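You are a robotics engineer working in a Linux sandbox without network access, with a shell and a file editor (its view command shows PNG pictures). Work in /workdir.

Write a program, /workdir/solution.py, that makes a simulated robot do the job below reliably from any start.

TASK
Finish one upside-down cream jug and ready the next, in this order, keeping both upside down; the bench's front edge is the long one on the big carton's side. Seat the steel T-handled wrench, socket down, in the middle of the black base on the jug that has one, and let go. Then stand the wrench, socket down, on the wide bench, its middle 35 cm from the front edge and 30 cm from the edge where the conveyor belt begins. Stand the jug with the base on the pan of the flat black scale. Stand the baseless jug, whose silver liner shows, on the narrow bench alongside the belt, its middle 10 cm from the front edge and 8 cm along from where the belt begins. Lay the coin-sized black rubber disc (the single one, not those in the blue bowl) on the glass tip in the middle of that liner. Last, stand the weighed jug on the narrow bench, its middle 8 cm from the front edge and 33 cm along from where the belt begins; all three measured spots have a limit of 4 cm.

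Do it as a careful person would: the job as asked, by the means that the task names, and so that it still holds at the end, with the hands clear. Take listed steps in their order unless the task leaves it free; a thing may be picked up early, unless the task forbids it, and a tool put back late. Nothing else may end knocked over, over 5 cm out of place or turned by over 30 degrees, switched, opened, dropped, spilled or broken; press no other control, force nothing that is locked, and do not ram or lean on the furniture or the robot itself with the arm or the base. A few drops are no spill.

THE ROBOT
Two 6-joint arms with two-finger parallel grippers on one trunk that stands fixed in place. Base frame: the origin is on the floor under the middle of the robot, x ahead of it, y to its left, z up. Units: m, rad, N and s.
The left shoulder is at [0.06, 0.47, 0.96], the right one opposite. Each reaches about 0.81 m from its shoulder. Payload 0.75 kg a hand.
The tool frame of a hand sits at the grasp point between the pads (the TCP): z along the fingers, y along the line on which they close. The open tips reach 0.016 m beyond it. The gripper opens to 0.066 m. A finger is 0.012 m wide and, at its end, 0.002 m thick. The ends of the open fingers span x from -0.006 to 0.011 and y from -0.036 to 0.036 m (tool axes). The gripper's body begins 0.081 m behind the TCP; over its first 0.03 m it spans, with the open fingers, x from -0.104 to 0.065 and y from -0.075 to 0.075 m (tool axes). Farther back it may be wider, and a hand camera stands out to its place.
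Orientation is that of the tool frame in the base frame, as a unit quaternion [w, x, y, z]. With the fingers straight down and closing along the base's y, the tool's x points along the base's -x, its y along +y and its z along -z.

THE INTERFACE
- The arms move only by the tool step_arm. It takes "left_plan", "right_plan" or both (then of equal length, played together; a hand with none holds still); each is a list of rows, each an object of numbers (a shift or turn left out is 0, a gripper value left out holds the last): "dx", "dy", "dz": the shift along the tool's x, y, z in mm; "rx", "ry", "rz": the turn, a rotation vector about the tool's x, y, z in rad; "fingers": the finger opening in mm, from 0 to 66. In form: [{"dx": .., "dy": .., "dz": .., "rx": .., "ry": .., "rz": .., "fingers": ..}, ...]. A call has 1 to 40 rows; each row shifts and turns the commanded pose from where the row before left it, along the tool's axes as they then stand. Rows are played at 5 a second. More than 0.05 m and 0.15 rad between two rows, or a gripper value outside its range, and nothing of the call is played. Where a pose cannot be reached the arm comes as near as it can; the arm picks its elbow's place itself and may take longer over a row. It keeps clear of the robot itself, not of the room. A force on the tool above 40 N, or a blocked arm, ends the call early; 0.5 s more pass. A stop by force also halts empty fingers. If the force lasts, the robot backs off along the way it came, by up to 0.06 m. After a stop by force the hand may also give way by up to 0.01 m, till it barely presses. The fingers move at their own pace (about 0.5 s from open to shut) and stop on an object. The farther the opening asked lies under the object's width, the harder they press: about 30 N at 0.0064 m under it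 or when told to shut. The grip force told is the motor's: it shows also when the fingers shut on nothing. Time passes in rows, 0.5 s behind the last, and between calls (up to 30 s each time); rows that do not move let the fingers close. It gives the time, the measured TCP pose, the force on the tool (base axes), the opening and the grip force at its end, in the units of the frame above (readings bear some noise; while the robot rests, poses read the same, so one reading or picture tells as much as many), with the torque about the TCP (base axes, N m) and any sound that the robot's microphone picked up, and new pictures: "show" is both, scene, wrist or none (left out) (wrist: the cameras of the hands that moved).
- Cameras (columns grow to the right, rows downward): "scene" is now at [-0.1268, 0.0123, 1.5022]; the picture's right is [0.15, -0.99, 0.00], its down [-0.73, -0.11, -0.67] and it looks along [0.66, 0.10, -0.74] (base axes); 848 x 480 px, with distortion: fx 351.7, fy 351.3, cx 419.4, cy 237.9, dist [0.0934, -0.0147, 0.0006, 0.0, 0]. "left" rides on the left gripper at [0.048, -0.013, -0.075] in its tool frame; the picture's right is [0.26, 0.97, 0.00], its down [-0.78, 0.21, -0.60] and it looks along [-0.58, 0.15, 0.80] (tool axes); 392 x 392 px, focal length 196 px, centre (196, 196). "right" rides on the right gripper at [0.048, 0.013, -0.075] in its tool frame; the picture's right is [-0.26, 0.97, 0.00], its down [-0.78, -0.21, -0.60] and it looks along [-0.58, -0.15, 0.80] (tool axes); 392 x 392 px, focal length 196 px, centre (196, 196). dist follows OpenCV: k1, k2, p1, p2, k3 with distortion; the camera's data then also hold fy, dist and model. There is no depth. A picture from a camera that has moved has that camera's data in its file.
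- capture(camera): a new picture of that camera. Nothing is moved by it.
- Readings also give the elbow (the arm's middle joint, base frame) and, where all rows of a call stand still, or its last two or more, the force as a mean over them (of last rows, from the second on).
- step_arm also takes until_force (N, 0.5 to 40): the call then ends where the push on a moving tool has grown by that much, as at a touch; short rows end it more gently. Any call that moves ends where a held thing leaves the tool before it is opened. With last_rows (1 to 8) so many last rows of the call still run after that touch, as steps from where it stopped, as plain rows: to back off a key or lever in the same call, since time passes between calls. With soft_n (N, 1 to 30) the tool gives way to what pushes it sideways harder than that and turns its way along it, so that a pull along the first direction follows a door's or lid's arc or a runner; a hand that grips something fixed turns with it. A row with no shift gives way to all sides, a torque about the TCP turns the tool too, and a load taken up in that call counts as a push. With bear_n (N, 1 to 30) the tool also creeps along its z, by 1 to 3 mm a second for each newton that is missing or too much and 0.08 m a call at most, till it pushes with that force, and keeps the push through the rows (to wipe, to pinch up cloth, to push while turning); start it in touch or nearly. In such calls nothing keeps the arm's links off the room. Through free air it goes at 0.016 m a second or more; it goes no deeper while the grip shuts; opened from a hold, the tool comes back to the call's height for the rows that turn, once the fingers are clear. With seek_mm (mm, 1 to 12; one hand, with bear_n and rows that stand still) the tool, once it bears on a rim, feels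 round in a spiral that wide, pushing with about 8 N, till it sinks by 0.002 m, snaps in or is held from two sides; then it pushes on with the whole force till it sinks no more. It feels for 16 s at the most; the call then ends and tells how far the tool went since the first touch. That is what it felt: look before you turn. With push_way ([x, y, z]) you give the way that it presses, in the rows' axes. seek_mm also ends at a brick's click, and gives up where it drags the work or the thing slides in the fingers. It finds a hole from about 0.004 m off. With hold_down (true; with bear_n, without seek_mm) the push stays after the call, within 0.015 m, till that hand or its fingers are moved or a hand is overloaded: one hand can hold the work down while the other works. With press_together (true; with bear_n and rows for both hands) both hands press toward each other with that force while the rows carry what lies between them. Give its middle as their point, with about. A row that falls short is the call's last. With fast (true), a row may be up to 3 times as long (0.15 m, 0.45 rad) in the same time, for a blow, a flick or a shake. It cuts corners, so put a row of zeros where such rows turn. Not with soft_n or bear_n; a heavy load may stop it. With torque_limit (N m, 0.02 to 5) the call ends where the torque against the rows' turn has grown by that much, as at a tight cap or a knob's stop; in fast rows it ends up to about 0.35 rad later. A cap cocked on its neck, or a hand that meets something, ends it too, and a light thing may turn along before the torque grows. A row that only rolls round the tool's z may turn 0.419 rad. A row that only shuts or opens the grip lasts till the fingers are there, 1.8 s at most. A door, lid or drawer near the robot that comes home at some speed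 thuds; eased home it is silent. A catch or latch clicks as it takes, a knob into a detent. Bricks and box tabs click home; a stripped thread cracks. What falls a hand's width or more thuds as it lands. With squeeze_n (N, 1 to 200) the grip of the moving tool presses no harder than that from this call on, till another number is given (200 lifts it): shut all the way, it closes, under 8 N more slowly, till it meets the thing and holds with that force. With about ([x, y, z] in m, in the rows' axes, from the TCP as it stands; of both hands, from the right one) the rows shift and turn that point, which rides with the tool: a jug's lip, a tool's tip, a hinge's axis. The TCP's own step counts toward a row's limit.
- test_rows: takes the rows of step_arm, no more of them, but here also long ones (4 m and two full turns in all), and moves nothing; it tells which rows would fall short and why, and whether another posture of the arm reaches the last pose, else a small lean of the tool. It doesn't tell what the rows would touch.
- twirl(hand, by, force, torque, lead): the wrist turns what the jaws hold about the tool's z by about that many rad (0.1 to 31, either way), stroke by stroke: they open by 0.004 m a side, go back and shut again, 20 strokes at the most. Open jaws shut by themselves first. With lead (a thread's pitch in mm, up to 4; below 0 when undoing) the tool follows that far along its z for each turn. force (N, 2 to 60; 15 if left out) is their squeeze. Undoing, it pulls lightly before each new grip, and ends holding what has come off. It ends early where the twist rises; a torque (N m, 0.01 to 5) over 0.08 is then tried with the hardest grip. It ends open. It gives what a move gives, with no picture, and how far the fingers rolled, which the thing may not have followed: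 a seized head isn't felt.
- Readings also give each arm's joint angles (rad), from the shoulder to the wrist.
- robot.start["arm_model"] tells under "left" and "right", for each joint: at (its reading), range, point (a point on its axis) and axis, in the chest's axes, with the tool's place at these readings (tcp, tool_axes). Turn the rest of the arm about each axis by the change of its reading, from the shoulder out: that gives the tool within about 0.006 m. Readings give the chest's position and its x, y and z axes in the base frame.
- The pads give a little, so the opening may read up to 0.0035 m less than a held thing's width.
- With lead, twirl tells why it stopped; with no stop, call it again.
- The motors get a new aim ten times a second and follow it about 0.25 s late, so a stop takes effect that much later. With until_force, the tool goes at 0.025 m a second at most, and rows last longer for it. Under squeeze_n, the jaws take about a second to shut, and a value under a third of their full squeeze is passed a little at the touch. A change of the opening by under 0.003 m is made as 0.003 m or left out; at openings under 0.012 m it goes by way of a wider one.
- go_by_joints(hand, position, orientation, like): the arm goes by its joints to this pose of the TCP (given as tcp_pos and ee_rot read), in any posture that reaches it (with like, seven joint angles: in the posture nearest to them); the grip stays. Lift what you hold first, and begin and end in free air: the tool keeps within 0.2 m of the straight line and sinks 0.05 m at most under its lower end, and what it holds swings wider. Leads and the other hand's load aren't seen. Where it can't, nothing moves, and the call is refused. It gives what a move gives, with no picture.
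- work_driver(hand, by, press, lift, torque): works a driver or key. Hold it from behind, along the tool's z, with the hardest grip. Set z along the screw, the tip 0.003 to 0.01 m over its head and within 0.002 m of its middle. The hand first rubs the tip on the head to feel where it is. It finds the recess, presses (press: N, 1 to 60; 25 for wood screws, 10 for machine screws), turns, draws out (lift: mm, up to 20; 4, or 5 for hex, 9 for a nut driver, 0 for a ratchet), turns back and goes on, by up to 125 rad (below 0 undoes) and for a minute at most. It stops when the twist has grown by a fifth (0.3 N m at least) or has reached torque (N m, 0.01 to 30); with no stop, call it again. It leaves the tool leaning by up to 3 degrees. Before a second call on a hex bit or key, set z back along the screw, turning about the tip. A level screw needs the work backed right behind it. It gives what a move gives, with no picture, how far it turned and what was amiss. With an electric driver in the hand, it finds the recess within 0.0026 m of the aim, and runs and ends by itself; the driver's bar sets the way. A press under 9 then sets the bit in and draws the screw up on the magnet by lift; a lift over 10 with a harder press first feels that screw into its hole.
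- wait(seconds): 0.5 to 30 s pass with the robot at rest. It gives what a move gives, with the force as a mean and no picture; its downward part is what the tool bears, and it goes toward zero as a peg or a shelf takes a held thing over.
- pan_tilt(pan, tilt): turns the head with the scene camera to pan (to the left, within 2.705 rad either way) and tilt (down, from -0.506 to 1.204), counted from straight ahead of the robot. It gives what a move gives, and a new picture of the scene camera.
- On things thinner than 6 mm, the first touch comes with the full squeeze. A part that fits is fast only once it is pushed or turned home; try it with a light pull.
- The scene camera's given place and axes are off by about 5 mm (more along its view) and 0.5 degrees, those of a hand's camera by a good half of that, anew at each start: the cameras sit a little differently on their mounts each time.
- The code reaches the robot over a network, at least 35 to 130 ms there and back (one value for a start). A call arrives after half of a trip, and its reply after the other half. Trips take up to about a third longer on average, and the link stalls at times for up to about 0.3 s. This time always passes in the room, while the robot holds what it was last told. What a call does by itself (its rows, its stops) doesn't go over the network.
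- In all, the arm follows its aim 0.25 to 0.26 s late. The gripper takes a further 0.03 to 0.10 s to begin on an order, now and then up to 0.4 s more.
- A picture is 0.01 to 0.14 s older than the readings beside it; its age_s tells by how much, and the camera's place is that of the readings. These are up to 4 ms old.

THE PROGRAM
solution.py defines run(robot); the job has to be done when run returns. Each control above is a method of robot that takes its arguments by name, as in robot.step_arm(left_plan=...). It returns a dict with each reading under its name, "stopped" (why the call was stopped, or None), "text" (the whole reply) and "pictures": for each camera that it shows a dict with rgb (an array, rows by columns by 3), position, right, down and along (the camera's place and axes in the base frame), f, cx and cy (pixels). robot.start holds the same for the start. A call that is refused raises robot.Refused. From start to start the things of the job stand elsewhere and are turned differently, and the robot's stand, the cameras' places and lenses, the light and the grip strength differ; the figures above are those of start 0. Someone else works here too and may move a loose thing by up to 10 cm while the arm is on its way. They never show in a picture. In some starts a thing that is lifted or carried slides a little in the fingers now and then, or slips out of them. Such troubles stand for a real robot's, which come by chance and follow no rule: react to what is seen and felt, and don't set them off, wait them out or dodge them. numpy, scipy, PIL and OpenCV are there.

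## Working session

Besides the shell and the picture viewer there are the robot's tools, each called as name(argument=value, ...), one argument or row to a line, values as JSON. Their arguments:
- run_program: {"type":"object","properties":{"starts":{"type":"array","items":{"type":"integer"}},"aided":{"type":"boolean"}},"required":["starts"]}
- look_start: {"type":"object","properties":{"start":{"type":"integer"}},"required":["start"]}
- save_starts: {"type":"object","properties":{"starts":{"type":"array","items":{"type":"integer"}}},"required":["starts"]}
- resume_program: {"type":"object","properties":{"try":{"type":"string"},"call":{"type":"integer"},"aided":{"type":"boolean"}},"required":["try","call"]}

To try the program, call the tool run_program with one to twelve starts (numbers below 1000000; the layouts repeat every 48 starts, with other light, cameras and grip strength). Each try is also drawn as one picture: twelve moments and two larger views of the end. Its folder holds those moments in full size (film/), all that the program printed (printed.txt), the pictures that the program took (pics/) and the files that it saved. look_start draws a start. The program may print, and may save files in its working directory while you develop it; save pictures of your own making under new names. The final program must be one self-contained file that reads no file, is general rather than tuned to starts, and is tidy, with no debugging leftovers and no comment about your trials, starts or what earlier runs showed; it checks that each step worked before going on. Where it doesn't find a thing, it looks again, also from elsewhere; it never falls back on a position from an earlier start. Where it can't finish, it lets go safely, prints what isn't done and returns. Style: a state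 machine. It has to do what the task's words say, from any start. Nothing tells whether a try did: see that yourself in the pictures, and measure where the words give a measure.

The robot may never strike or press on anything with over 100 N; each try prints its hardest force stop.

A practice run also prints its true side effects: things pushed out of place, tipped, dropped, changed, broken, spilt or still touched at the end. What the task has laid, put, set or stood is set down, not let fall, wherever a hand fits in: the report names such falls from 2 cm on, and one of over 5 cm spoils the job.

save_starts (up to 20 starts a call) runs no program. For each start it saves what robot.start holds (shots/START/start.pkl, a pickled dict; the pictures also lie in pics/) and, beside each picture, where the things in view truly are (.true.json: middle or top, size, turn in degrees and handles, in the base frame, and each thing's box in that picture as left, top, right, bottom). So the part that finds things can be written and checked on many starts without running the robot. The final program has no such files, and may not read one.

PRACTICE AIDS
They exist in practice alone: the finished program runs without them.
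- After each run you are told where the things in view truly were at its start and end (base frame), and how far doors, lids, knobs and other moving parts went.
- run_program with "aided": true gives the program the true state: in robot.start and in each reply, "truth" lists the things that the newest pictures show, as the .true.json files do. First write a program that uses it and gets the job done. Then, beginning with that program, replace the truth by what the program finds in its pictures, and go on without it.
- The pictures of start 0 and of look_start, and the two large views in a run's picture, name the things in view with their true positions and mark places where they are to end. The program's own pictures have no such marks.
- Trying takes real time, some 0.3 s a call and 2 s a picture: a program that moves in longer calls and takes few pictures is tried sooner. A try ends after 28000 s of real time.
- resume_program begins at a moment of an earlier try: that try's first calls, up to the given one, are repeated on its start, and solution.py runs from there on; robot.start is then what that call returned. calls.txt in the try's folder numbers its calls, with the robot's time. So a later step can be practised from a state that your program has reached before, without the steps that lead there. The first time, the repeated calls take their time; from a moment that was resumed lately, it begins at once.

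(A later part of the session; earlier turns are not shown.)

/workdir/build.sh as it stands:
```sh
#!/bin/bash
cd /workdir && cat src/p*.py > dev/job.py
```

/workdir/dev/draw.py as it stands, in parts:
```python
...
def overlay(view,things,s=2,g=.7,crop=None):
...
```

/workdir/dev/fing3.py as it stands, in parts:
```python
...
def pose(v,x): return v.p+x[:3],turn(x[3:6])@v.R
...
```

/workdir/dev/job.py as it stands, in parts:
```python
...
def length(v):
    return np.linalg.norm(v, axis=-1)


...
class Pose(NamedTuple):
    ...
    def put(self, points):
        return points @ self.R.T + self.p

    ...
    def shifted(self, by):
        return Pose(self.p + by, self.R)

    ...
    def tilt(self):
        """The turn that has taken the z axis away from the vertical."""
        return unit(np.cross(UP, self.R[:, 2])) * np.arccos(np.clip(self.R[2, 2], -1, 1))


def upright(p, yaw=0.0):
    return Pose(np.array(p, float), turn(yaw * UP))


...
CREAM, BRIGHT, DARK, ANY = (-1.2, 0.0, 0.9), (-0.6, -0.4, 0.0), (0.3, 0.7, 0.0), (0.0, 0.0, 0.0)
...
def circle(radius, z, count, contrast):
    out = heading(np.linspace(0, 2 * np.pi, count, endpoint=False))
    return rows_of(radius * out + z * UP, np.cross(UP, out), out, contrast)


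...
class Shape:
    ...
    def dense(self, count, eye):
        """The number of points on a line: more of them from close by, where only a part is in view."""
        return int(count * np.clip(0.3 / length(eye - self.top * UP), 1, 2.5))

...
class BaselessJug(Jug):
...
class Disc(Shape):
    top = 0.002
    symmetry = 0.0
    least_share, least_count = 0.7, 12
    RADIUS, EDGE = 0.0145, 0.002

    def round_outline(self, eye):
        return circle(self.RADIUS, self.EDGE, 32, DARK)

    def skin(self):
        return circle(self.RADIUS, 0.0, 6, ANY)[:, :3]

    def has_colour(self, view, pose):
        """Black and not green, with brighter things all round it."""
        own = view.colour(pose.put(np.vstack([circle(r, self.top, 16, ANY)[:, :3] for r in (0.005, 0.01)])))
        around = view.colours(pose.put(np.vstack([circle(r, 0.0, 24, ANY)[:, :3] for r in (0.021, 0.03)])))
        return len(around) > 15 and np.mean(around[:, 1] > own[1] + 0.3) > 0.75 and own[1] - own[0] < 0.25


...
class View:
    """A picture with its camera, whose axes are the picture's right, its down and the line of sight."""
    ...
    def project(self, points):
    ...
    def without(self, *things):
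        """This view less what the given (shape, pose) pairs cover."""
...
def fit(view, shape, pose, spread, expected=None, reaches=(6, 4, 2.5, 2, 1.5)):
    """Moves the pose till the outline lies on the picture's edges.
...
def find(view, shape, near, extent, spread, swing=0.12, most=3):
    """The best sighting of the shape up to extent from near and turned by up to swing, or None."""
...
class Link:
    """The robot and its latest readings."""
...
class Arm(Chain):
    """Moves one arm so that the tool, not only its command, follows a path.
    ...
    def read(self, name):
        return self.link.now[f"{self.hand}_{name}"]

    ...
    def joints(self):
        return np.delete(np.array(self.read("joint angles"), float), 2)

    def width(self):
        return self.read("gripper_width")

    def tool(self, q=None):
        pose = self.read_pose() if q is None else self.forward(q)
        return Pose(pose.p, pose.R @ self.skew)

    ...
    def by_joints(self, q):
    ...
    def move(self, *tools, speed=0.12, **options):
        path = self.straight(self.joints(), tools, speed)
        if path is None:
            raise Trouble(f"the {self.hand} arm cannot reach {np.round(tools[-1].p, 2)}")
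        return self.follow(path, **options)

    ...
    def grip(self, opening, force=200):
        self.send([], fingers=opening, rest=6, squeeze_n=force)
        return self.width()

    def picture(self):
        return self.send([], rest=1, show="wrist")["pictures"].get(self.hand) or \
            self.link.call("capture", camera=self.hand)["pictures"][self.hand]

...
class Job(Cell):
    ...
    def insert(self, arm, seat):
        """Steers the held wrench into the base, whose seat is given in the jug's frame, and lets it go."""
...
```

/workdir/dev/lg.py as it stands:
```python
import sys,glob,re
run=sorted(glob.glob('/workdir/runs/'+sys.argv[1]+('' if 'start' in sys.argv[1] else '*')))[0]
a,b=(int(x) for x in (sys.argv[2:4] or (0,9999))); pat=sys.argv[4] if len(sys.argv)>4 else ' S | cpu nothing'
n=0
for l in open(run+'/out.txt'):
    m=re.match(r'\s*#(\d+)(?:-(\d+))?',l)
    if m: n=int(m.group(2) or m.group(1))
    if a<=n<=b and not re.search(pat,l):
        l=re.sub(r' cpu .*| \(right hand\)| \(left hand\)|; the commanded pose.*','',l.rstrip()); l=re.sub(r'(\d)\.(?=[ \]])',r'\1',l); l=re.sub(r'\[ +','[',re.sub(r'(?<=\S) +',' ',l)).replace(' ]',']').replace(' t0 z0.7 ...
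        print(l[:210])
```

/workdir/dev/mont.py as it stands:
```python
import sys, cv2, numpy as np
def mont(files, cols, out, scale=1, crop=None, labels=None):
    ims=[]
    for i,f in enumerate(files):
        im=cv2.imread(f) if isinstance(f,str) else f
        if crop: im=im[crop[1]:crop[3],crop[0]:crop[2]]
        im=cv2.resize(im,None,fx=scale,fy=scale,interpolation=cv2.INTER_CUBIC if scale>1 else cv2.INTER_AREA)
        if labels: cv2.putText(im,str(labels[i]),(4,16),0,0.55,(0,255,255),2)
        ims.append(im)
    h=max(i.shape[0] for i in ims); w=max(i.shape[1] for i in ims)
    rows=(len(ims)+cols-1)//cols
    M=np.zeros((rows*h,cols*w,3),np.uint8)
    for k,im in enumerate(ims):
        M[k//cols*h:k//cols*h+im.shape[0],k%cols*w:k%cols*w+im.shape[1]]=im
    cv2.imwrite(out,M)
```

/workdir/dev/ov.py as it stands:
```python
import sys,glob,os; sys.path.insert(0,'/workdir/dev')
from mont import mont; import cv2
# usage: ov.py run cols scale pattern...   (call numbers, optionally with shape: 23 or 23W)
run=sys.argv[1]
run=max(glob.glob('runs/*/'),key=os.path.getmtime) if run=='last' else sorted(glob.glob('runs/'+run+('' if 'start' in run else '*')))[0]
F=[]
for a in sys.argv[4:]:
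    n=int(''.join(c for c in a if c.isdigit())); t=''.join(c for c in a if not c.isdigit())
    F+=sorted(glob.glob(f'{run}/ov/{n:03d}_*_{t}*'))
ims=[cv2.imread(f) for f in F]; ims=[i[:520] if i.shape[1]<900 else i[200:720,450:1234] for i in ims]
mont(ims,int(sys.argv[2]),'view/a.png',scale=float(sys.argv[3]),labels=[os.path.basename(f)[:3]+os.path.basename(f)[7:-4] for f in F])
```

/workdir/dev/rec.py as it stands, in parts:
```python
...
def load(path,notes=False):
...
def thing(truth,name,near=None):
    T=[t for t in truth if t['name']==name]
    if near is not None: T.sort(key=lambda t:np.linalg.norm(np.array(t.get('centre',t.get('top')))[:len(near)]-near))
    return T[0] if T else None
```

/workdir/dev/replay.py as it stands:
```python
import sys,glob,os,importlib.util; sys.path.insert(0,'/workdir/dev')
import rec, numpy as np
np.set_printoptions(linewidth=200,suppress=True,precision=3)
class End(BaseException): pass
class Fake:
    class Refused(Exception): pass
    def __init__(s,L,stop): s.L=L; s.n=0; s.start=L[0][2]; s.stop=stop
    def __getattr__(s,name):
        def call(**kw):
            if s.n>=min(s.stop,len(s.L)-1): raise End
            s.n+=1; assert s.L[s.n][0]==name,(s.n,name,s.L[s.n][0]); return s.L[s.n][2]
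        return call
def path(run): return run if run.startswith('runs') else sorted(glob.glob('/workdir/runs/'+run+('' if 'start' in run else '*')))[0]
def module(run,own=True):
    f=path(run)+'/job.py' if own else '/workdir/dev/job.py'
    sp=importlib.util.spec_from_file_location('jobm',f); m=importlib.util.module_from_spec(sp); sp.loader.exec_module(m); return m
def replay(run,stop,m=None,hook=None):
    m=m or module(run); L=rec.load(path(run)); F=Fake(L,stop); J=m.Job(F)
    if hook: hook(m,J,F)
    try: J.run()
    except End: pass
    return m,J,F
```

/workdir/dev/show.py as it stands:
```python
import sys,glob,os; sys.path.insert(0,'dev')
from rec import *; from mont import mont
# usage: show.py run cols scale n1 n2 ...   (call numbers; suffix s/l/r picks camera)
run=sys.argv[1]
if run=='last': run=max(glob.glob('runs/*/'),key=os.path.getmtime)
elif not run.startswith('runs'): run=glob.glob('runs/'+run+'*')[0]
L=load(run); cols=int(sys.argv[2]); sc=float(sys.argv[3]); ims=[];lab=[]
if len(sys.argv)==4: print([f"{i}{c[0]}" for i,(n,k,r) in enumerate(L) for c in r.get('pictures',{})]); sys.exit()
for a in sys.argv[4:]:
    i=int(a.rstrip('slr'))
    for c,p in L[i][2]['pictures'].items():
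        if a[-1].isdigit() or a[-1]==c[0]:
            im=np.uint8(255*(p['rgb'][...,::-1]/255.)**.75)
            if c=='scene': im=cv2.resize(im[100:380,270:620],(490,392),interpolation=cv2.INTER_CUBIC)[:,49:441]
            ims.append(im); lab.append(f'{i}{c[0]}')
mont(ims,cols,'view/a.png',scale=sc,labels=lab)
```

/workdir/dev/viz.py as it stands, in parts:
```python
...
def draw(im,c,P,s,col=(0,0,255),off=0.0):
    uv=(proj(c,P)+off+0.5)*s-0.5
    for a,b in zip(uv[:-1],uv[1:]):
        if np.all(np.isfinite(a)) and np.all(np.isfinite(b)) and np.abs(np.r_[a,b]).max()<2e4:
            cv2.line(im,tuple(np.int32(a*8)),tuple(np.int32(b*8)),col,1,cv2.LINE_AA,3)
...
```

```bash
cd /workdir; python3 dev/lg.py 017_start4 30 130 ' S | held H|xx' | cut -c1-170;  python3 dev/lg.py 017_start4 180 300 ' S | held H|xx' | grep -A22 lay_disc | cut -c1-190; python3 dev/show.py 017_start1 1 1 | tr -d "'" | tail -c 400
```

```text
  #31-31 check_load w 8.1 socket w [377 -121 1007] y-147 t0 z0.97
  #31 find H BasedJug 0.92/96 [375 -116.2 726.2] yaw 78.5 tilt [0 -0.1] d [0 -0 -0.2]
  miss 2 [0.5 1.2 4]
  #31-35 touch_down True lag [3.8 1 -15.2] F [17.5, 19.9, 5.6]
  #39 find H Wrench 0.81/243 [374.5 -115.1 967] yaw 34.0 tilt [-0.4 0.1] d [1 0.6 0.5]
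  #39 find H BasedJug 0.91/116 [375 -115.8 727.7] yaw 78.5 tilt [0 0] d [0.5 0.4 1.6]
  seated [1.1 0.8 -4.7]
#39 stand_wrench t=78.6 socket w [376 -121 1000] y-146 t0 z0.964; based va [383 -97 841] y78; baseless [454 110 841] y180; rubber t [380 -210 724] y-90 t0 z0.72
  #41-41 choose left z [0.51, -0.73, -0.45] p [333.8 -162.2 1028.9] q [70.6 34.9 65.2 -39 22.4 -45.9] dyaw 23 q [11.4 45.3 102.2 -34.2 -33.8 -70.2]
  #43 find H Wrench 0.53/104 [379 -125.2 957.6] yaw 36.7 tilt [-3.6 2] d [3.8 6.8 -6.6]
  #45 find H Wrench 0.57/96 [382.3 -118.5 957.6] yaw 32.1 tilt [0.1 2.4] d [0.6 -2.7 2.1]
  #41-49 take w 5.9 off [6.8 12.4 -8.6] skew [1.9 1.6 3.3] held-nominal [-0.5 1.1 0.3]
  #50-51 check_load w 5.9 socket w [377 -117 1036] y-147 t1 z0.998
Trouble while standing the wrench on the wide bench: go_by_joints was refused: it found no way there; nothing moved.
#53 let_go t=109.7
  #54-55 check_load w 5.9 socket w [382 -113 1042] y-140 t5 z0.996
  #56-57 check_load w 5.9 socket w [380 -118 1018] y-140 t4 z0.973
  #58-61 touch_down True lag [0.8 -0.1 6.7] F [0.5, -4.2, 5.9]
#66 stand_wrench t=131.0 socket w [379 -120 1000] y-149 t0 z0.964; based va [384 -97 841] y77; baseless [454 110 841] y180; rubber t [380 -210 724] y-90 t0 z0.72
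  #68-68 choose left z [0.49, -0.74, -0.45] p [427.5 -99.6 1028.9] q [58 31.8 69.3 -9.1 18 102.7] dyaw 46 q [6.4 45.7 99.2 -5 -26.1 95.8]
  #70 find H Wrench 0.64/127 [389.6 -128.6 966.5] yaw 35.6 tilt [-3.7 -1.1] d [1.5 -9.4 10.9]
  #71-72 by_joints [57.9 19 88.4 -28.3 8.9 123.8] [58.2 18.4 89.6 -29.8 9 125.6] t 149.1
  #73 find H Wrench 0.58/141 [384.2 -114.2 966.3] yaw 36.6 tilt [0.6 1] d [-2.2 6.1 9.4]
  #68-81 take w 7.6 off [7.3 6.8 -7.1] skew [-1.8 0.9 4.3] held-nominal [-0.1 1 0.2]
  #82-83 check_load w 7.6 socket w [380 -120 1037] y-148 t1 z1.0
  #85-86 by_joints [6.2 32.8 95.6 -0.4 -12.7 93.3] [6.5 31.5 94.9 -0.9 -11.7 93.6] t 173.5
  #87-88 check_load w 7.6 socket w [645 324 787] y-107 t2 z0.747
  #89-90 check_load w 7.6 socket w [647 327 768] y-106 t2 z0.728
  #91-94 touch_down True lag [-5.9 -0 -10.3] F [-11.5, 1.0, 7.4]
#97 stand_wrench t=189.3 socket w [652 327 756] y-102; based va [384 -97 841] y77; baseless [454 110 841] y180; rubber t [380 -210 724] y-90 t0 z0.72
  #98-99 by_joints [-1.8 15.1 108.2 -0.4 12.4 58.2] [-2 16.3 108.3 -0.7 12.2 59] t 192.3
  #101-101 choose left z [0.92, -0.15, -0.36] p [657.6 374.7 785.2] q [9.5 49.2 100.6 2 -40.3 92.9] dyaw 0 q [6.7 48.9 101.4 -2 -40.9 95]
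  #102-103 by_joints [8.2 16.4 124.2 8.7 -13.5 63] [8.1 15.9 123.9 9 -13.7 62.7] t 201.5
  #105 find H Wrench 0.53/97 [672.7 360.7 713.3] yaw 81.8 tilt [1.3 0] d [19.5 31.7 0.4]
  #107 find H Wrench 0.66/123 [664.6 346.8 719.5] yaw 83.9 tilt [-0.1 1.8] d [-6.5 -11.4 6.1]
  #101-111 take w 5.5 off [26.8 37.5 -6.6] skew [-1.6 1.4 3.1] held-nominal [0.3 0.1 -0.2]
  #112-113 check_load w 5.5 socket w [653 327 792] y-103 t2 z0.753
  #115-116 check_load w 5.5 socket w [667 357 790] y-96 t4 z0.745
  #117-118 check_load w 5.6 socket w [666 359 766] y-104 t1 z0.728
  #119-122 touch_down True lag [-5.3 0.6 -11.1] F [-12.7, 0.3, 7.5]
#125 stand_wrench t=235.9 socket w [669 359 756] y-102; based va [384 -97 841] y77; baseless [454 110 841] y180; rubber t [380 -210 724] y-90 t0 z0.72
  #126-127 by_joints [-3 17.6 105.3 2.9 10.2 54] [-2.8 18.6 105.8 1.7 10 55.2] t 238.9
  #129-129 choose left z [0.92, -0.14, -0.36] p [657.9 299.1 785.2] q [18.3 49.7 95.4 13.3 -32.8 -94.5] dyaw 0 q [20.6 48.4 98.8 16.3 -35.2 -95.8]
#224 lay_disc t=426.6 socket w [658 359 756] y-98; based va [567 -158 859] y73 t0 z0.738; baseless [392 -38 841] y-177; rubber t [380 -210 724] y-90 t0 z0.72
  #225-225 choose right z [0.24, 0.06, -0.97] p [374.8 -218.4 739.4] q [42.8 30 120 -29.6 17.3 54.4] dyaw 14 q [53.1 29.6 67.6 -8.1 67.6 25.3]
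  #227 find H Disc 1.00/32 [374.3 -197.1 717.3] yaw 0.2 tilt [0 -0] d [0.7 13.5 -11]
  #229 find H Disc 1.00/32 [374.6 -198.5 718.9] yaw 0.2 tilt [0 -0] d [0.3 -1.4 1.6]
  #225-236 take w 21.9 off [-0.6 21.3 -2.6] skew [-0.8 2.7 0.7] held-nominal [-0.3 0 -1.8]
  #237-238 check_load w 21.0 rubber t [378 -212 747] y-93 t1 z0.743
  #242 find H BaselessJug 0.75/67 [408.3 -26.9 729.5] yaw 175.9 tilt [0.4 0.1] d [-1.3 -4.4 12.1]
  #242-243 check_load w 21.0 rubber t [384 -62 1111] y-77 t1 z1.106
  #245 find H BaselessJug 0.82/91 [409.8 -29.6 726.6] yaw 175.9 tilt [0.2 0] d [0.5 -0.9 -2.8]
  #245-246 check_load w 20.9 rubber t [414 -39 999] y-77 t2 z0.994
  #248 find H BaselessJug 0.66/67 [409.9 -29.3 725.8] yaw 175.9 tilt [0.3 -0.1] d [-0.3 0.1 -0.8]
#253 stand_weighed t=478.8 socket w [658 359 756] y-98; based va [567 -158 859] y73 t0 z0.738; baseless [392 -38 841] y-177; rubber t [411 -38 952] y-78 t25 z0.942
  #255-255 choose right z [0.4, 0.18, -0.9] p [570.6 -233.9 1001.1] q [25.1 22.5 74.8 -0.8 54.3 0.5] dyaw 0 q [19.4 -15.6 126.4 3.1 40.8 -7.3]
  #257 find H BasedJug 0.91/202 [554.1 -180.3 747] yaw 73.8 tilt [-0.2 -0.3] d [-0.3 -11.8 11.6]
  #259 find H BasedJug 0.86/209 [555.8 -183.6 744.2] yaw 73.8 tilt [-0.4 -0.1] d [3.1 -3.3 -2.6]
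  #255-262 take w 23.1 off [-1.7 10.1 8.8] skew [-0.7 2.9 0.7] held-nominal [0.4 -1.7 -1.1]
  #263-264 check_load w 22.8 based va [544 -176 870] y84 t6 z0.737
  #266-267 check_load w 22.7 based va [375 -270 874] y81 t2 z0.748
  #268-269 check_load w 22.7 based va [378 -262 867] y81 t1 z0.743
  #270-278 touch_down True lag [2 -0.3 9.5] F [1.3, -1.3, 12.2]
#281 stand_weighed t=525.7 socket w [658 359 756] y-98; based va [374 -259 841] y82; baseless [392 -38 841] y-177; rubber t [411 -38 952] y-78 t25 z0.942
The job is done.
calls 283 clock 529.3
 11s, 13r, 15r, 22r, 28s, 30r, 32r, 41s, 43r, 45r, 54s, 56r, 58r, 64r, 67r, 69r, 71r, 73r, 75r, 77r, 84r, 86s, 88l, 91l, 95s, 97l, 99l, 105l, 110l, 112l, 127s, 128s, 130r, 132r, 141r, 144r, 146r, 160s, 161s, 163l, 165l, 171l, 174l, 176l, 189s, 190s, 192r, 194r, 200r, 204r, 205r, 207r, 208r, 210r, 218r, 220s, 222r, 224r, 230r, 233r, 235r, 245s, 247r, 249r, 258s, 260r, 262r, 268r, 271r, 273r, 288s]
```

```bash
cd /workdir; python3 dev/show.py 017_start1 4 1 194r 207r 210r 218r; cp view/a.png view/b.png; python3 dev/show.py 017_start4 4 1 229r 245r 248r 253r; python3 -c "
import cv2,numpy as np
cv2.imwrite('view/a.png',np.vstack([cv2.imread('view/b.png'),cv2.imread('view/a.png')]))"
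python3 - <<'E'
import sys; sys.path.insert(0,'/workdir/dev')
from replay import *
for r,ns in (('017_start1',(194,210,218,288)),('017_start4',(229,248,253,283))):
    L=rec.load(path(r))
    for n in ns:
        for t in L[n][2]['truth']:
            if 'tip' in t['name']: print(r,n,{k:v for k,v in t.items() if k not in('box',)})
E
```

```text
017_start1 194 {'name': 'rubber tip guard', 'centre': [0.38, -0.16, 0.724], 'size': [0.029, 0.029, 0.008], 'yaw': -90.0, 'tilt': 0, 'foot_top_z': [0.72, 0.728]}
017_start1 194 {'name': 'glass tip of the liner', 'top': [0.383, 0.017, 0.943], 'size': [0.032, 0.032], 'yaw': -100.0}
017_start1 210 {'name': 'rubber tip guard', 'centre': [0.379, 0.017, 0.959], 'size': [0.029, 0.029, 0.008], 'yaw': -119.0, 'tilt': 2, 'foot_top_z': [0.954, 0.963]}
017_start1 210 {'name': 'glass tip of the liner', 'top': [0.383, 0.017, 0.943], 'size': [0.032, 0.032], 'yaw': -100.0}
017_start1 218 {'name': 'rubber tip guard', 'centre': [0.374, 0.015, 0.951], 'size': [0.029, 0.029, 0.008], 'yaw': -119.0, 'tilt': 25, 'foot_top_z': [0.939, 0.964]}
017_start1 218 {'name': 'glass tip of the liner', 'top': [0.383, 0.017, 0.943], 'size': [0.032, 0.032], 'yaw': -100.0}
017_start1 288 {'name': 'rubber tip guard', 'centre': [0.374, 0.015, 0.951], 'size': [0.029, 0.029, 0.008], 'yaw': -119.0, 'tilt': 25, 'foot_top_z': [0.939, 0.964]}
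017_start1 288 {'name': 'glass tip of the liner', 'top': [0.383, 0.017, 0.943], 'size': [0.032, 0.032], 'yaw': -100.0}
017_start4 229 {'name': 'rubber tip guard', 'centre': [0.38, -0.21, 0.724], 'size': [0.029, 0.029, 0.008], 'yaw': -90.0, 'tilt': 0, 'foot_top_z': [0.72, 0.728]}
017_start4 229 {'name': 'glass tip of the liner', 'top': [0.416, -0.037, 0.943], 'size': [0.032, 0.032], 'yaw': 63.0}
017_start4 248 {'name': 'rubber tip guard', 'centre': [0.413, -0.039, 0.972], 'size': [0.029, 0.029, 0.008], 'yaw': -77.0, 'tilt': 1, 'foot_top_z': [0.967, 0.976]}
017_start4 248 {'name': 'glass tip of the liner', 'top': [0.416, -0.037, 0.943], 'size': [0.032, 0.032], 'yaw': 63.0}
017_start4 253 {'name': 'rubber tip guard', 'centre': [0.411, -0.038, 0.952], 'size': [0.029, 0.029, 0.008], 'yaw': -78.0, 'tilt': 25, 'foot_top_z': [0.942, 0.962]}
017_start4 253 {'name': 'glass tip of the liner', 'top': [0.416, -0.037, 0.943], 'size': [0.032, 0.032], 'yaw': 63.0}
017_start4 283 {'name': 'rubber tip guard', 'centre': [0.411, -0.038, 0.952], 'size': [0.029, 0.029, 0.008], 'yaw': -78.0, 'tilt': 25, 'foot_top_z': [0.942, 0.962]}
017_start4 283 {'name': 'glass tip of the liner', 'top': [0.416, -0.037, 0.943], 'size': [0.032, 0.032], 'yaw': 63.0}
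```

View /workdir/view/a.png

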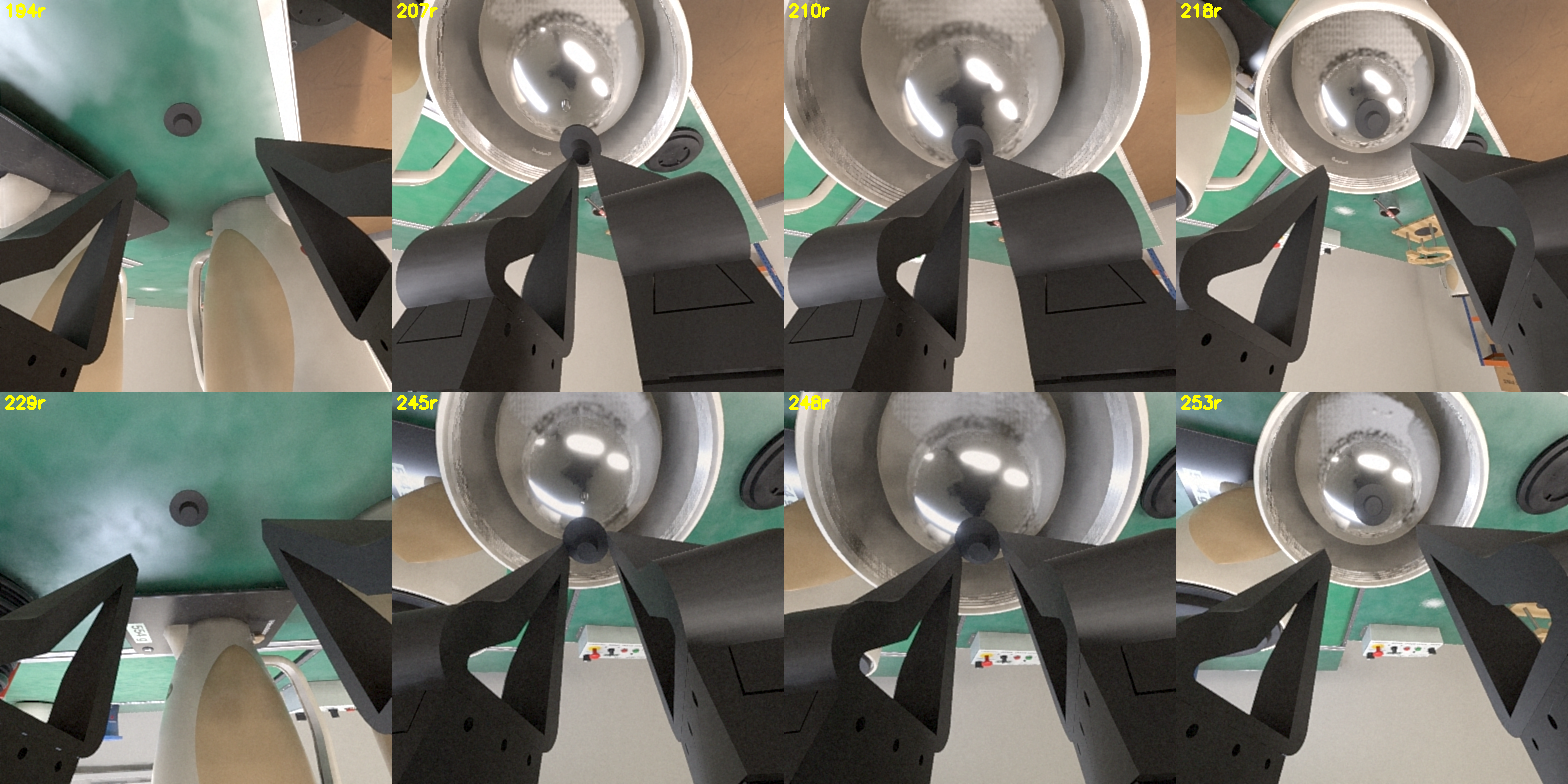

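```bash
cd /workdir; python3 - <<'E'
import sys; sys.path.insert(0,'/workdir/dev')
from replay import *
import cv2
from mont import mont
ims=[];lab=[]
for r,items in (('017_start1',((194,182,120),(207,180,125),(210,185,135),(218,195,118))),('017_start4',((229,188,115),(245,193,128),(248,193,135),(253,193,112)))):
    L=rec.load(path(r))
    for n,x,y in items:
        im=L[n][2]['pictures']['right']['rgb'][y-45:y+45,x-45:x+45,::-1]
        im=np.uint8(255*(im/255.)**.6)
        ims.append(cv2.resize(im,(360,360),interpolation=cv2.INTER_CUBIC)); lab.append(str(n))
mont(ims,4,'view/a.png',scale=1,labels=lab)
E
```

```text
(no output)
```

View /workdir/view/a.png

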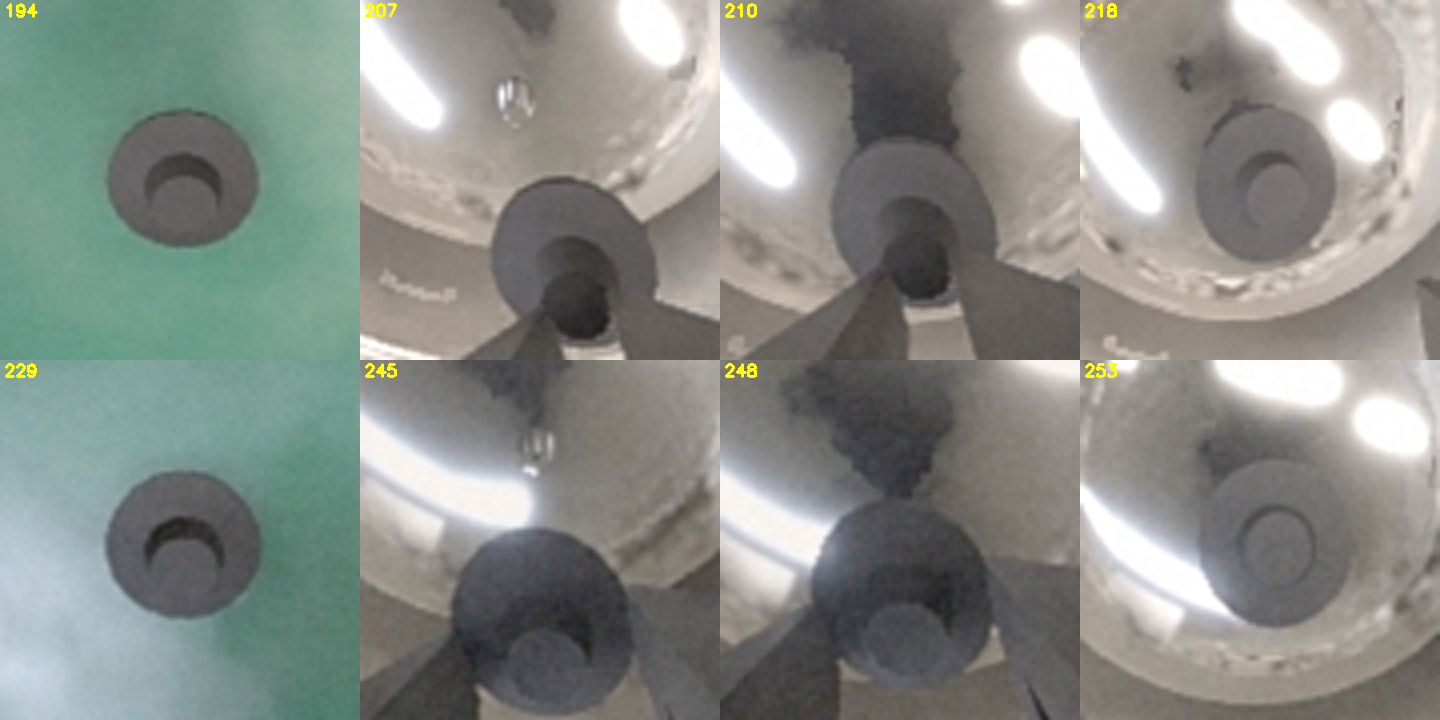

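```bash
cd /workdir; cat > dev/exp_disc.py <<'E'
import sys; sys.path.insert(0,'/workdir/dev')
import numpy as np, rec
from job import *
np.set_printoptions(suppress=True,precision=1)
def run(robot):
    R=rec.Rec(robot); link=Link(R); arm=Arm(link,'right')
    def st(tag=''):
        arm.picture(); d=rec.thing(R.truth,'rubber tip guard'); t=rec.thing(R.truth,'glass tip of the liner')
        m=np.array(d['centre'])-t['top']-[0,0,.004]
        if tag: print(tag,m*1000,'tilt',d['tilt'],d['foot_top_z'],'w',arm.width(),arm.read('wrist_force'))
        return m
    def goto(g,n=6,tag=''):
        for i in range(n):
            m=st()
            e=np.array(g)/1000-m
            if np.abs(e[:2]).max()<.0006 and abs(e[2])<.0016: break
            arm.move(arm.tool().shifted(e),speed=.02)
        st(tag)
    arm.by_joints(arm.joints()-[0,.03,0,0,0,0])
    for off in OFFS:
        goto([*off,12],8,f'over {off}')
        arm.move(arm.tool().shifted([0,0,-.006]),speed=.02); st('  mid')
        arm.move(arm.tool().shifted([0,0,-.006]),speed=.02); st('  low')
        if off is not OFFS[-1]: arm.move(arm.tool().shifted([0,0,.014]),speed=.02)
    arm.grip(.03); st('released')
OFFS=[(2,0),(0,3),(-4,0),(0,0)]
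E
cp dev/exp_disc.py solution.py
```

```text
(no output)
```

resume_program(
  try="017_start1",
  call=210,
  aided=true,
)

```text
start 1: the program ran to its end; ended at 494 s after 70 calls; force stops 0; side effects: none; picture: runs/018_start1/film.png
truly, at the start (base frame, m): socket wrench middle [0.388, -0.238, 0.756], turned -136.0 degrees; jug base middle [0.378, -0.072, 0.96], turned 78.0 degrees; end bench top [0.73, 0.85, 0.72], turned -90.0 degrees; based vacuum jug middle [0.383, -0.048, 0.841], turned 78.0 degrees; baseless vacuum jug middle [0.474, 0.179, 0.841], turned 9.0 degrees; rubber tip guard middle [0.38, -0.16, 0.724], turned -90.0 degrees; glass tip of the liner top [0.449, 0.175, 0.943], turned -110.0 degrees; jug lid middle [0.379, -0.069, 0.729], turned to 0.0 degrees (shut 0.0, open 70.0); jug base middle [0.459, -0.4, 0.896], turned -52.0 degrees; jug base middle [0.461, -0.4, 0.878], turned 80.0 degrees; jug base middle [0.461, -0.4, 0.86], turned -171.0 degrees
truly, at the end (base frame, m): socket wrench middle [0.658, 0.404, 0.756], turned -105.0 degrees; jug base middle [0.544, -0.134, 0.978], turned 76.0 degrees; end bench top [0.73, 0.85, 0.72], turned -90.0 degrees; based vacuum jug middle [0.551, -0.11, 0.859], turned 76.0 degrees; baseless vacuum jug middle [0.406, 0.026, 0.841], turned 20.0 degrees; rubber tip guard middle [0.382, 0.017, 0.947], turned -124.0 degrees; glass tip of the liner top [0.382, 0.017, 0.943], turned -100.0 degrees; jug lid middle [0.545, -0.131, 0.747], turned to 0.0 degrees (shut 0.0, open 70.0); kitchen scale middle [0.55, -0.15, 0.729], turned 0.0 degrees; kitchen scale tare button middle [0.605, -0.236, 0.739], slid to -0.0 (shut 0.0, open 0.002); jug base middle [0.4, 0.38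, 0.734], turned -90.0 degrees; jug base middle [0.459, -0.4, 0.896], turned -52.0 degrees; jug base middle [0.461, -0.4, 0.878], turned 80.0 degrees; jug base middle [0.461, -0.4, 0.86], turned -171.0 degrees; jug base middle [0.46, -0.4, 0.842], turned 35.0 degrees
truly, parts that move: jug lid turns from 0 (shut) to 70 (open) degrees: 0 at the start, 0 to 0 on the way, 0 at the end; kitchen scale tare button slides from 0 (shut) to 2 (open) mm: -0 at the start, -0 to -0 on the way, -0 at the end; start button slides from 0 (shut) to 4 (open) mm: -0 at the start, -0 to -0 on the way, -0 at the end; speed dial turns from -110 (shut) to 110 (open) degrees: 0 at the start, 0 to 0 on the way, 0 at the end; mains switch turns from 0 (shut) to 90 (open) degrees: 90 at the start, 90 to 90 on the way, 90 at the end
over (2, 0) [ 3.  0. 13.] tilt 3 [0.955, 0.965] w 0.0077 [17.9, 23.9, 4.8]
  mid [3. 0. 7.] tilt 4 [0.949, 0.959] w 0.0077 [13.3, 18.7, 1.9]
  low [3. 1. 7.] tilt 4 [0.949, 0.959] w 0.0077 [15.3, 20.7, 6.0]
over (0, 3) [0. 2. 9.] tilt 4 [0.951, 0.961] w 0.0077 [-14.7, -20.1, -5.8]
  mid [1. 4. 6.] tilt 1 [0.95, 0.958] w 0.0077 [-0.1, 0.3, 7.2]
  low [2. 5. 6.] tilt 15 [0.946, 0.961] w 0.0077 [5.7, 7.6, 12.8]
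over (-4, 0) [-4.  0. 12.] tilt 17 [0.95, 0.967] w 0.0077 [-10.3, -14.2, -3.7]
  mid [-3.  2.  8.] tilt 17 [0.947, 0.963] w 0.0077 [5.4, 10.4, 9.9]
  low [-1.  3.  7.] tilt 16 [0.946, 0.962] w 0.0077 [2.7, 6.6, 13.3]
over (0, 0) [ 0.  0. 13.] tilt 16 [0.952, 0.968] w 0.0077 [3.4, 4.5, -7.2]
  mid [ 1.  1. 12.] tilt 16 [0.951, 0.967] w 0.0077 [15.2, 19.2, 4.1]
  low [1. 1. 9.] tilt 15 [0.948, 0.963] w 0.0077 [14.5, 19.2, 4.8]
released [0. 0. 0.] tilt 0 [0.943, 0.952] w 0.0296 [14.3, 19.9, 3.7]
```

```bash
cd /workdir; cp dev/stub.py solution.py; python3 dev/show.py 017_start1 4 1 22r 64r 67r 105l; cp view/a.png view/b.png; python3 dev/show.py 017_start4 4 1 22r 25r 51l 83l; python3 -c "
import cv2,numpy as np
cv2.imwrite('view/a.png',np.vstack([cv2.imread('view/b.png'),cv2.imread('view/a.png')]))"
python3 - <<'E'
import sys; sys.path.insert(0,'/workdir/dev')
from replay import *
L=rec.load(path('017_start1')); last=None
for i,(n,k,r) in enumerate(L):
    T=[t['centre'] for t in r.get('truth') or [] if t['name']=='jug base' and abs(t['centre'][2]-.896)<.004 and abs(t['centre'][1]+.4)<.06]
    if T and T!=last: print(i,T); last=T
def hook(m,J,F):
    f0=m.Arm.by_joints
    def bj(a,q):
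        print(F.n,np.degrees(a.joints()),np.degrees(q),a.tool().p,a.tool(q).p); raise End
    m.Arm.by_joints=bj
replay('017_start4',60,hook=hook)
E
```

```text
0 [[0.459, -0.4, 0.896]]
242 [[0.466, -0.408, 0.896]]
254 [[0.469, -0.412, 0.896]]
  miss 0 [ 3.19  -4.419 19.576]
  miss 1 [ 1.426 -1.166 13.675]
  miss 2 [0.451 1.242 4.016]
  seated [ 1.058  0.77  -4.708]
53 [ 50.077  20.397  79.297 -62.796  11.574 -23.377] [  18.076   -2.671  109.077 -109.745  -11.232   16.966] [ 0.502 -0.003  1.119] [0.541 0.275 1.11 ]
```

View /workdir/view/a.png

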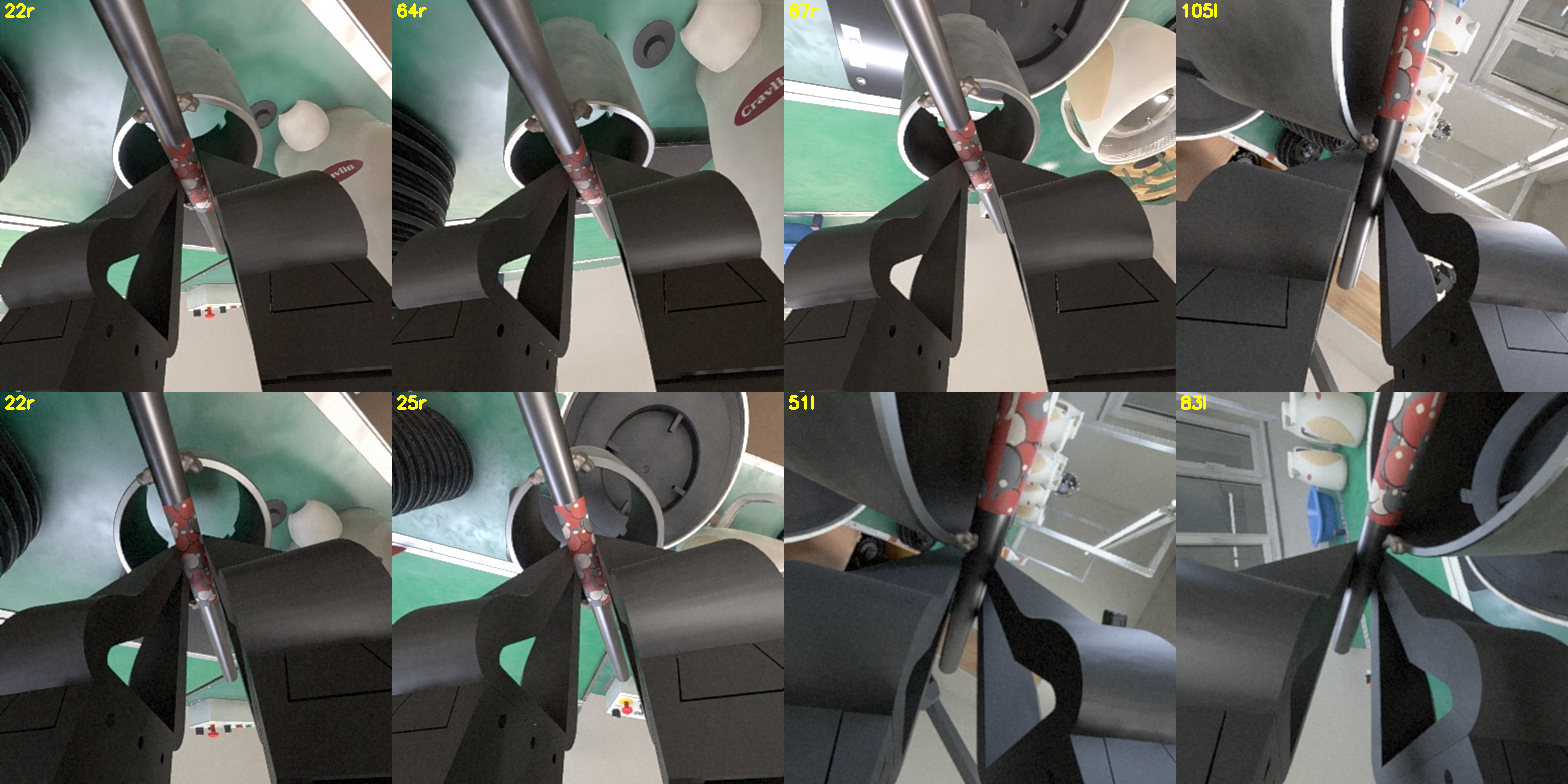

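```bash
cd /workdir; grep -h "held H BasedJug" runs/017_start1/out.txt runs/017_start4/out.txt | cut -c1-130; python3 dev/ov.py 017_start1 3 0.66 141 230 233 268 171 210
```

```text
  #141 held H BasedJug 0.72/91 [368.8 -80.8 748.1] yaw 79.7 tilt [0.1 0.1] d [-1.5 -0.4 -0.9]
  #144 held H BasedJug 0.76/97 [ 540.  -136.1  757.3] yaw 75.7 tilt [0.3 0.2] d [ 0.   0.  -0.1]
  #146 held H BasedJug 0.76/97 [ 540.6 -138.4  759.3] yaw 75.1 tilt [-0.2  0.2] d [-0.1  0.1 -0. ]
  #230 held H BasedJug 0.51/70 [ 540.3 -155.2  754. ] yaw 76.5 tilt [-1.8 -1.9] d [-8.4 -7.7 -4.3]
  #233 held H BasedJug 0.48/67 [ 367.5 -260.8  756.5] yaw 71.2 tilt [-2.4 -1.3] d [-7.6 -6.7 -4.7]
  #235 held H BasedJug 0.48/63 [ 365.8 -262.6  742.5] yaw 71.5 tilt [-2.6 -1.6] d [-8.5 -6.6 -4.6]
  #268 held H BasedJug 0.76/130 [ 352.7 -293.9  742.1] yaw 101.2 tilt [-1.2  2.8] d [-0.2  0.4 -0.8]
  #271 held H BasedJug 0.74/123 [ 368.6 -247.   747. ] yaw 98.4 tilt [-0.5  2. ] d [-0.5 -0.3 -0.9]
  #273 held H BasedJug 0.70/118 [ 374.7 -241.7  747.5] yaw 98.9 tilt [-0.1  1.1] d [-0.2 -0.1 -0.5]
  #177 held H BasedJug 0.64/82 [ 353.9 -125.5  760.3] yaw 76.4 tilt [-1.7  2.5] d [-2.7 -1.5 -1.7]
  #180 held H BasedJug 0.68/78 [ 545.2 -180.8  764.3] yaw 74.4 tilt [-0.8  2.5] d [-0.3  0.  -1.9]
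  #182 held H BasedJug 0.68/79 [ 555.2 -180.1  762.4] yaw 74.3 tilt [-0.6  0.8] d [-0.1 -0.1 -0.4]
  #264 held H BasedJug 0.75/80 [ 530.4 -209.5  758.7] yaw 73.7 tilt [-4.7  3. ] d [-8.5 -5.4 -2.4]
  #267 held H BasedJug 0.64/75 [ 369.  -306.2  759.9] yaw 70.0 tilt [-3.4 -0.1] d [-2.7 -1.3 -3.4]
  #269 held H BasedJug 0.66/78 [ 371.4 -291.9  750.5] yaw 69.3 tilt [-0.  0.] d [ 0.4 -0.  -0.1]
```

View /workdir/view/a.png

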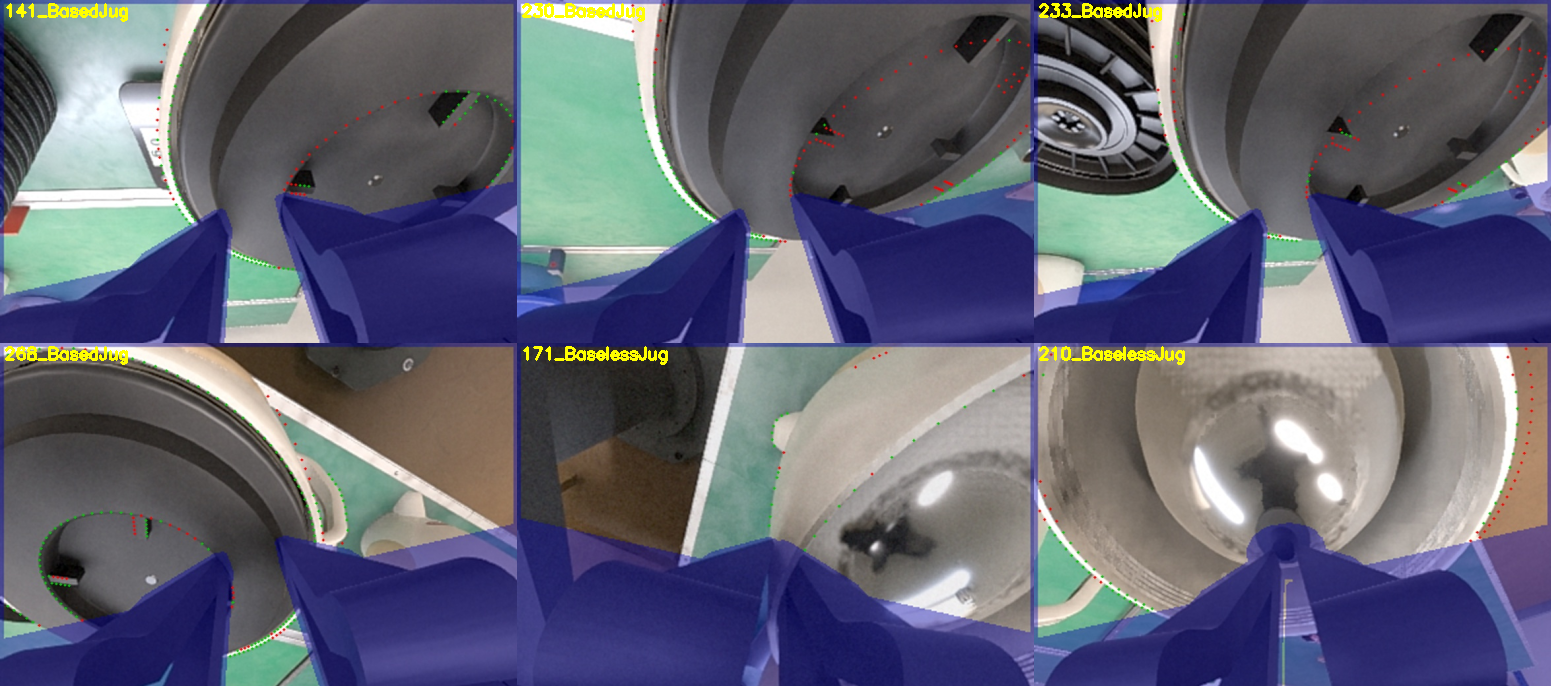

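```bash
cd /workdir; python3 - <<'E'
p='src/p1_shapes.py'; s=open(p).read()
s=s.replace('''    RADIUS, EDGE = 0.0145, 0.002

    def round_outline(self, eye):
        return circle(self.RADIUS, self.EDGE, 32, DARK)
''','''    RADIUS, EDGE, KNOB, HEIGHT = 0.0145, 0.0015, 0.0055, 0.008

    def round_outline(self, eye):
        rim = circle(self.RADIUS, 0.0, self.dense(32, eye), DARK)
        rim[rim[:, 6:9] @ eye < 0, 2] = self.EDGE
        knob = circle(self.KNOB, self.HEIGHT, 20, DARK)
        return np.vstack([rim, knob[(knob[:, 6:9] @ eye > 0) & (length(eye) < 0.2)] * np.repeat([1, 0], [9, 3])])
''')
open(p,'w').write(s)
E
./build.sh; cat dev/draw.py | head -20; cat > /tmp/t3.py <<'E'
import sys; sys.path.insert(0,'/workdir/dev')
from replay import *
import job, draw, cv2
from mont import mont
ims=[]
for run,ns in (('017_start1',(200,207,210,218)),('017_start4',(238,245,248,253))):
    def hook(m,J,F):
        l0=m.Arm.look
        def look(a):
            v=l0(a)
            if F.n in ns:
                tr=F.L[F.n][2]['truth']; d=rec.thing(tr,'rubber tip guard'); t=rec.thing(tr,'glass tip of the liner')
                V=job.View(F.L[F.n][2]['pictures']['right'],job.Pose(*v.pose)); V.free=v.free
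                if a.load: last=job.Pose(*(a.tool()@a.load.pose))
                else: last=job.upright(S['jug'].put(.223*job.UP))
                s=job.fit(V,job.Disc(),last,[.004,.004,.004,.1,.1,.01],reaches=(10,6,4,2.5,2,1.5))
                print(F.n,f'{s.share:.2f}/{s.count}','shift',(s.pose.p-last.p)*1000,'tilt',np.degrees(s.pose.tilt()[:2]),d['tilt'])
                sh=[(job.Disc(),s.pose)]
                if F.n!=ns[0]:
                    jug=job.Pose(*J.things['baseless'].shifted(a.offset)) if F.n==ns[1] else S['jug']
                    sj=job.find(V.without((job.Disc(),s.pose)),job.BaselessJug(),jug,(.015,.015,.01),[.01,.01,.01,.01,.01,.05]); 
                    if sj:
                        S['jug']=sj.pose; est=s.pose.put(.004*job.UP)-sj.pose.put(.223*job.UP); tru=np.array(d['centre'])-t['top']
                        print('    jug',f'{sj.share:.2f}/{sj.count}',sj.pose.put(.223*job.UP)*1000,np.degrees(sj.pose.tilt()[:2]),'est',est*1000,'true',tru*1000,'err',(est-tru)*1000)
                        sh.append((job.BaselessJug(),sj.pose))
                im=draw.overlay(V,sh,2)
                if F.n!=ns[0]:
                    for z in (.223,.23): cv2.circle(im,tuple(int(c) for c in (V.project(S['jug'].put(z*job.UP))+.5)*2),2,(0,255,255),-1)
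                    ims.append(im[:470])
            return v
        m.Arm.look=look
    S={}
    import io,contextlib
    replay(run,ns[-1]+1,hook=hook)
mont(ims,3,'view/a.png',scale=.66)
E
python3 /tmp/t3.py | grep -v "miss\|Trouble\|seated"
```

```text
from job import *
def overlay(view,things,s=2,g=.7,crop=None):
    im=np.uint8(255*(view.rgb[...,::-1]/255.)**g); im=np.where(view.free[...,None]>0,im,(im*.6+[70,0,0]).astype(np.uint8))
    im=cv2.resize(im,None,fx=s,fy=s,interpolation=cv2.INTER_CUBIC)
    for shape,pose in things:
        rows=shape.outline(pose.local(view.pose.p)); px,n=view.lay(rows,pose); off,tr=view.edges(px,n,rows[:,9:],1.5)
        for u,o,t,v in zip(px,off,tr,view.sees(px)):
            if v: cv2.circle(im,tuple(np.int32((u+.5)*s*8-4)),12,(0,200,0) if t>.5 and abs(o)<.9 else (0,0,255),-1,cv2.LINE_AA,3)
    if crop is not None: im=im[int(crop[1]*s):int(crop[3]*s),int(crop[0]*s):int(crop[2]*s)]
    return np.ascontiguousarray(im)
200 0.29/15 shift [-2.71   2.563 -3.075] tilt [-9.027 18.792] 1
207 0.24/12 shift [-2.941  2.922 -2.767] tilt [-7.639 15.621] 2
    jug 0.52/63 [377.746  13.017 949.486] [ 0.355 -0.252] est [-6.789  6.    53.228] true [-13.   1.  57.] err [ 6.211  5.    -3.772]
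210 0.26/11 shift [0.989 0.378 0.64 ] tilt [-0.451  2.951] 2
    jug 0.60/42 [378.688  11.793 947.544] [ 0.664 -0.203] est [ 4.658  3.393 18.067] true [-4.  0. 16.] err [8.658 3.393 2.067]
218 0.60/41 shift [-3.517  2.898  0.865] tilt [  8.217 -12.463] 25Traceback (most recent call last):
  File "/tmp/t3.py", line 34, in <module>
    replay(run,ns[-1]+1,hook=hook)
    ~~~~~~^^^^^^^^^^^^^^^^^^^^^^^^
  File "/workdir/dev/replay.py", line 20, in replay
    try: J.run()
         ~~~~~^^
  File "/workdir/runs/017_start4/job.py", line 1295, in run
    state = getattr(self, state)()
  File "/workdir/runs/017_start4/job.py", line 1336, in stand_wrench
    self.travel(arm, self.holding(arm, goal.shifted(0.04 * UP)))
    ~~~~~~~~~~~^^^^^^^^^^^^^^^^^^^^^^^^^^^^^^^^^^^^^^^^^^^^^^^^^
  File "/workdir/runs/017_start4/job.py", line 1170, in travel
    arm.swing(path, fingers=fingers)
    ~~~~~~~~~^^^^^^^^^^^^^^^^^^^^^^^
  File "/workdir/runs/017_start4/job.py", line 851, in swing
    self.by_joints(path[min(part[-1] + 1, len(path) - 1)])
    ~~~~~~~~~~~~~~^^^^^^^^^^^^^^^^^^^^^^^^^^^^^^^^^^^^^^^^
  File "/workdir/runs/017_start4/job.py", line 822, in by_joints
    reply = self.link.call("go_by_joints", hand=self.hand, position=pose.p.tolist(), like=np.insert(q, 2, 0.0).tolist(),
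                           orientation=np.roll(Rotation.from_matrix(pose.R).as_quat(), 1).tolist())
  File "/workdir/runs/017_start4/job.py", line 709, in call
    reply = getattr(self.robot, name)(**arguments)
  File "/workdir/dev/replay.py", line 11, in call
    s.n+=1; assert s.L[s.n][0]==name,(s.n,name,s.L[s.n][0]); return s.L[s.n][2]
                   ^^^^^^^^^^^^^^^^^
AssertionError: (54, 'go_by_joints', 'step_arm')
```

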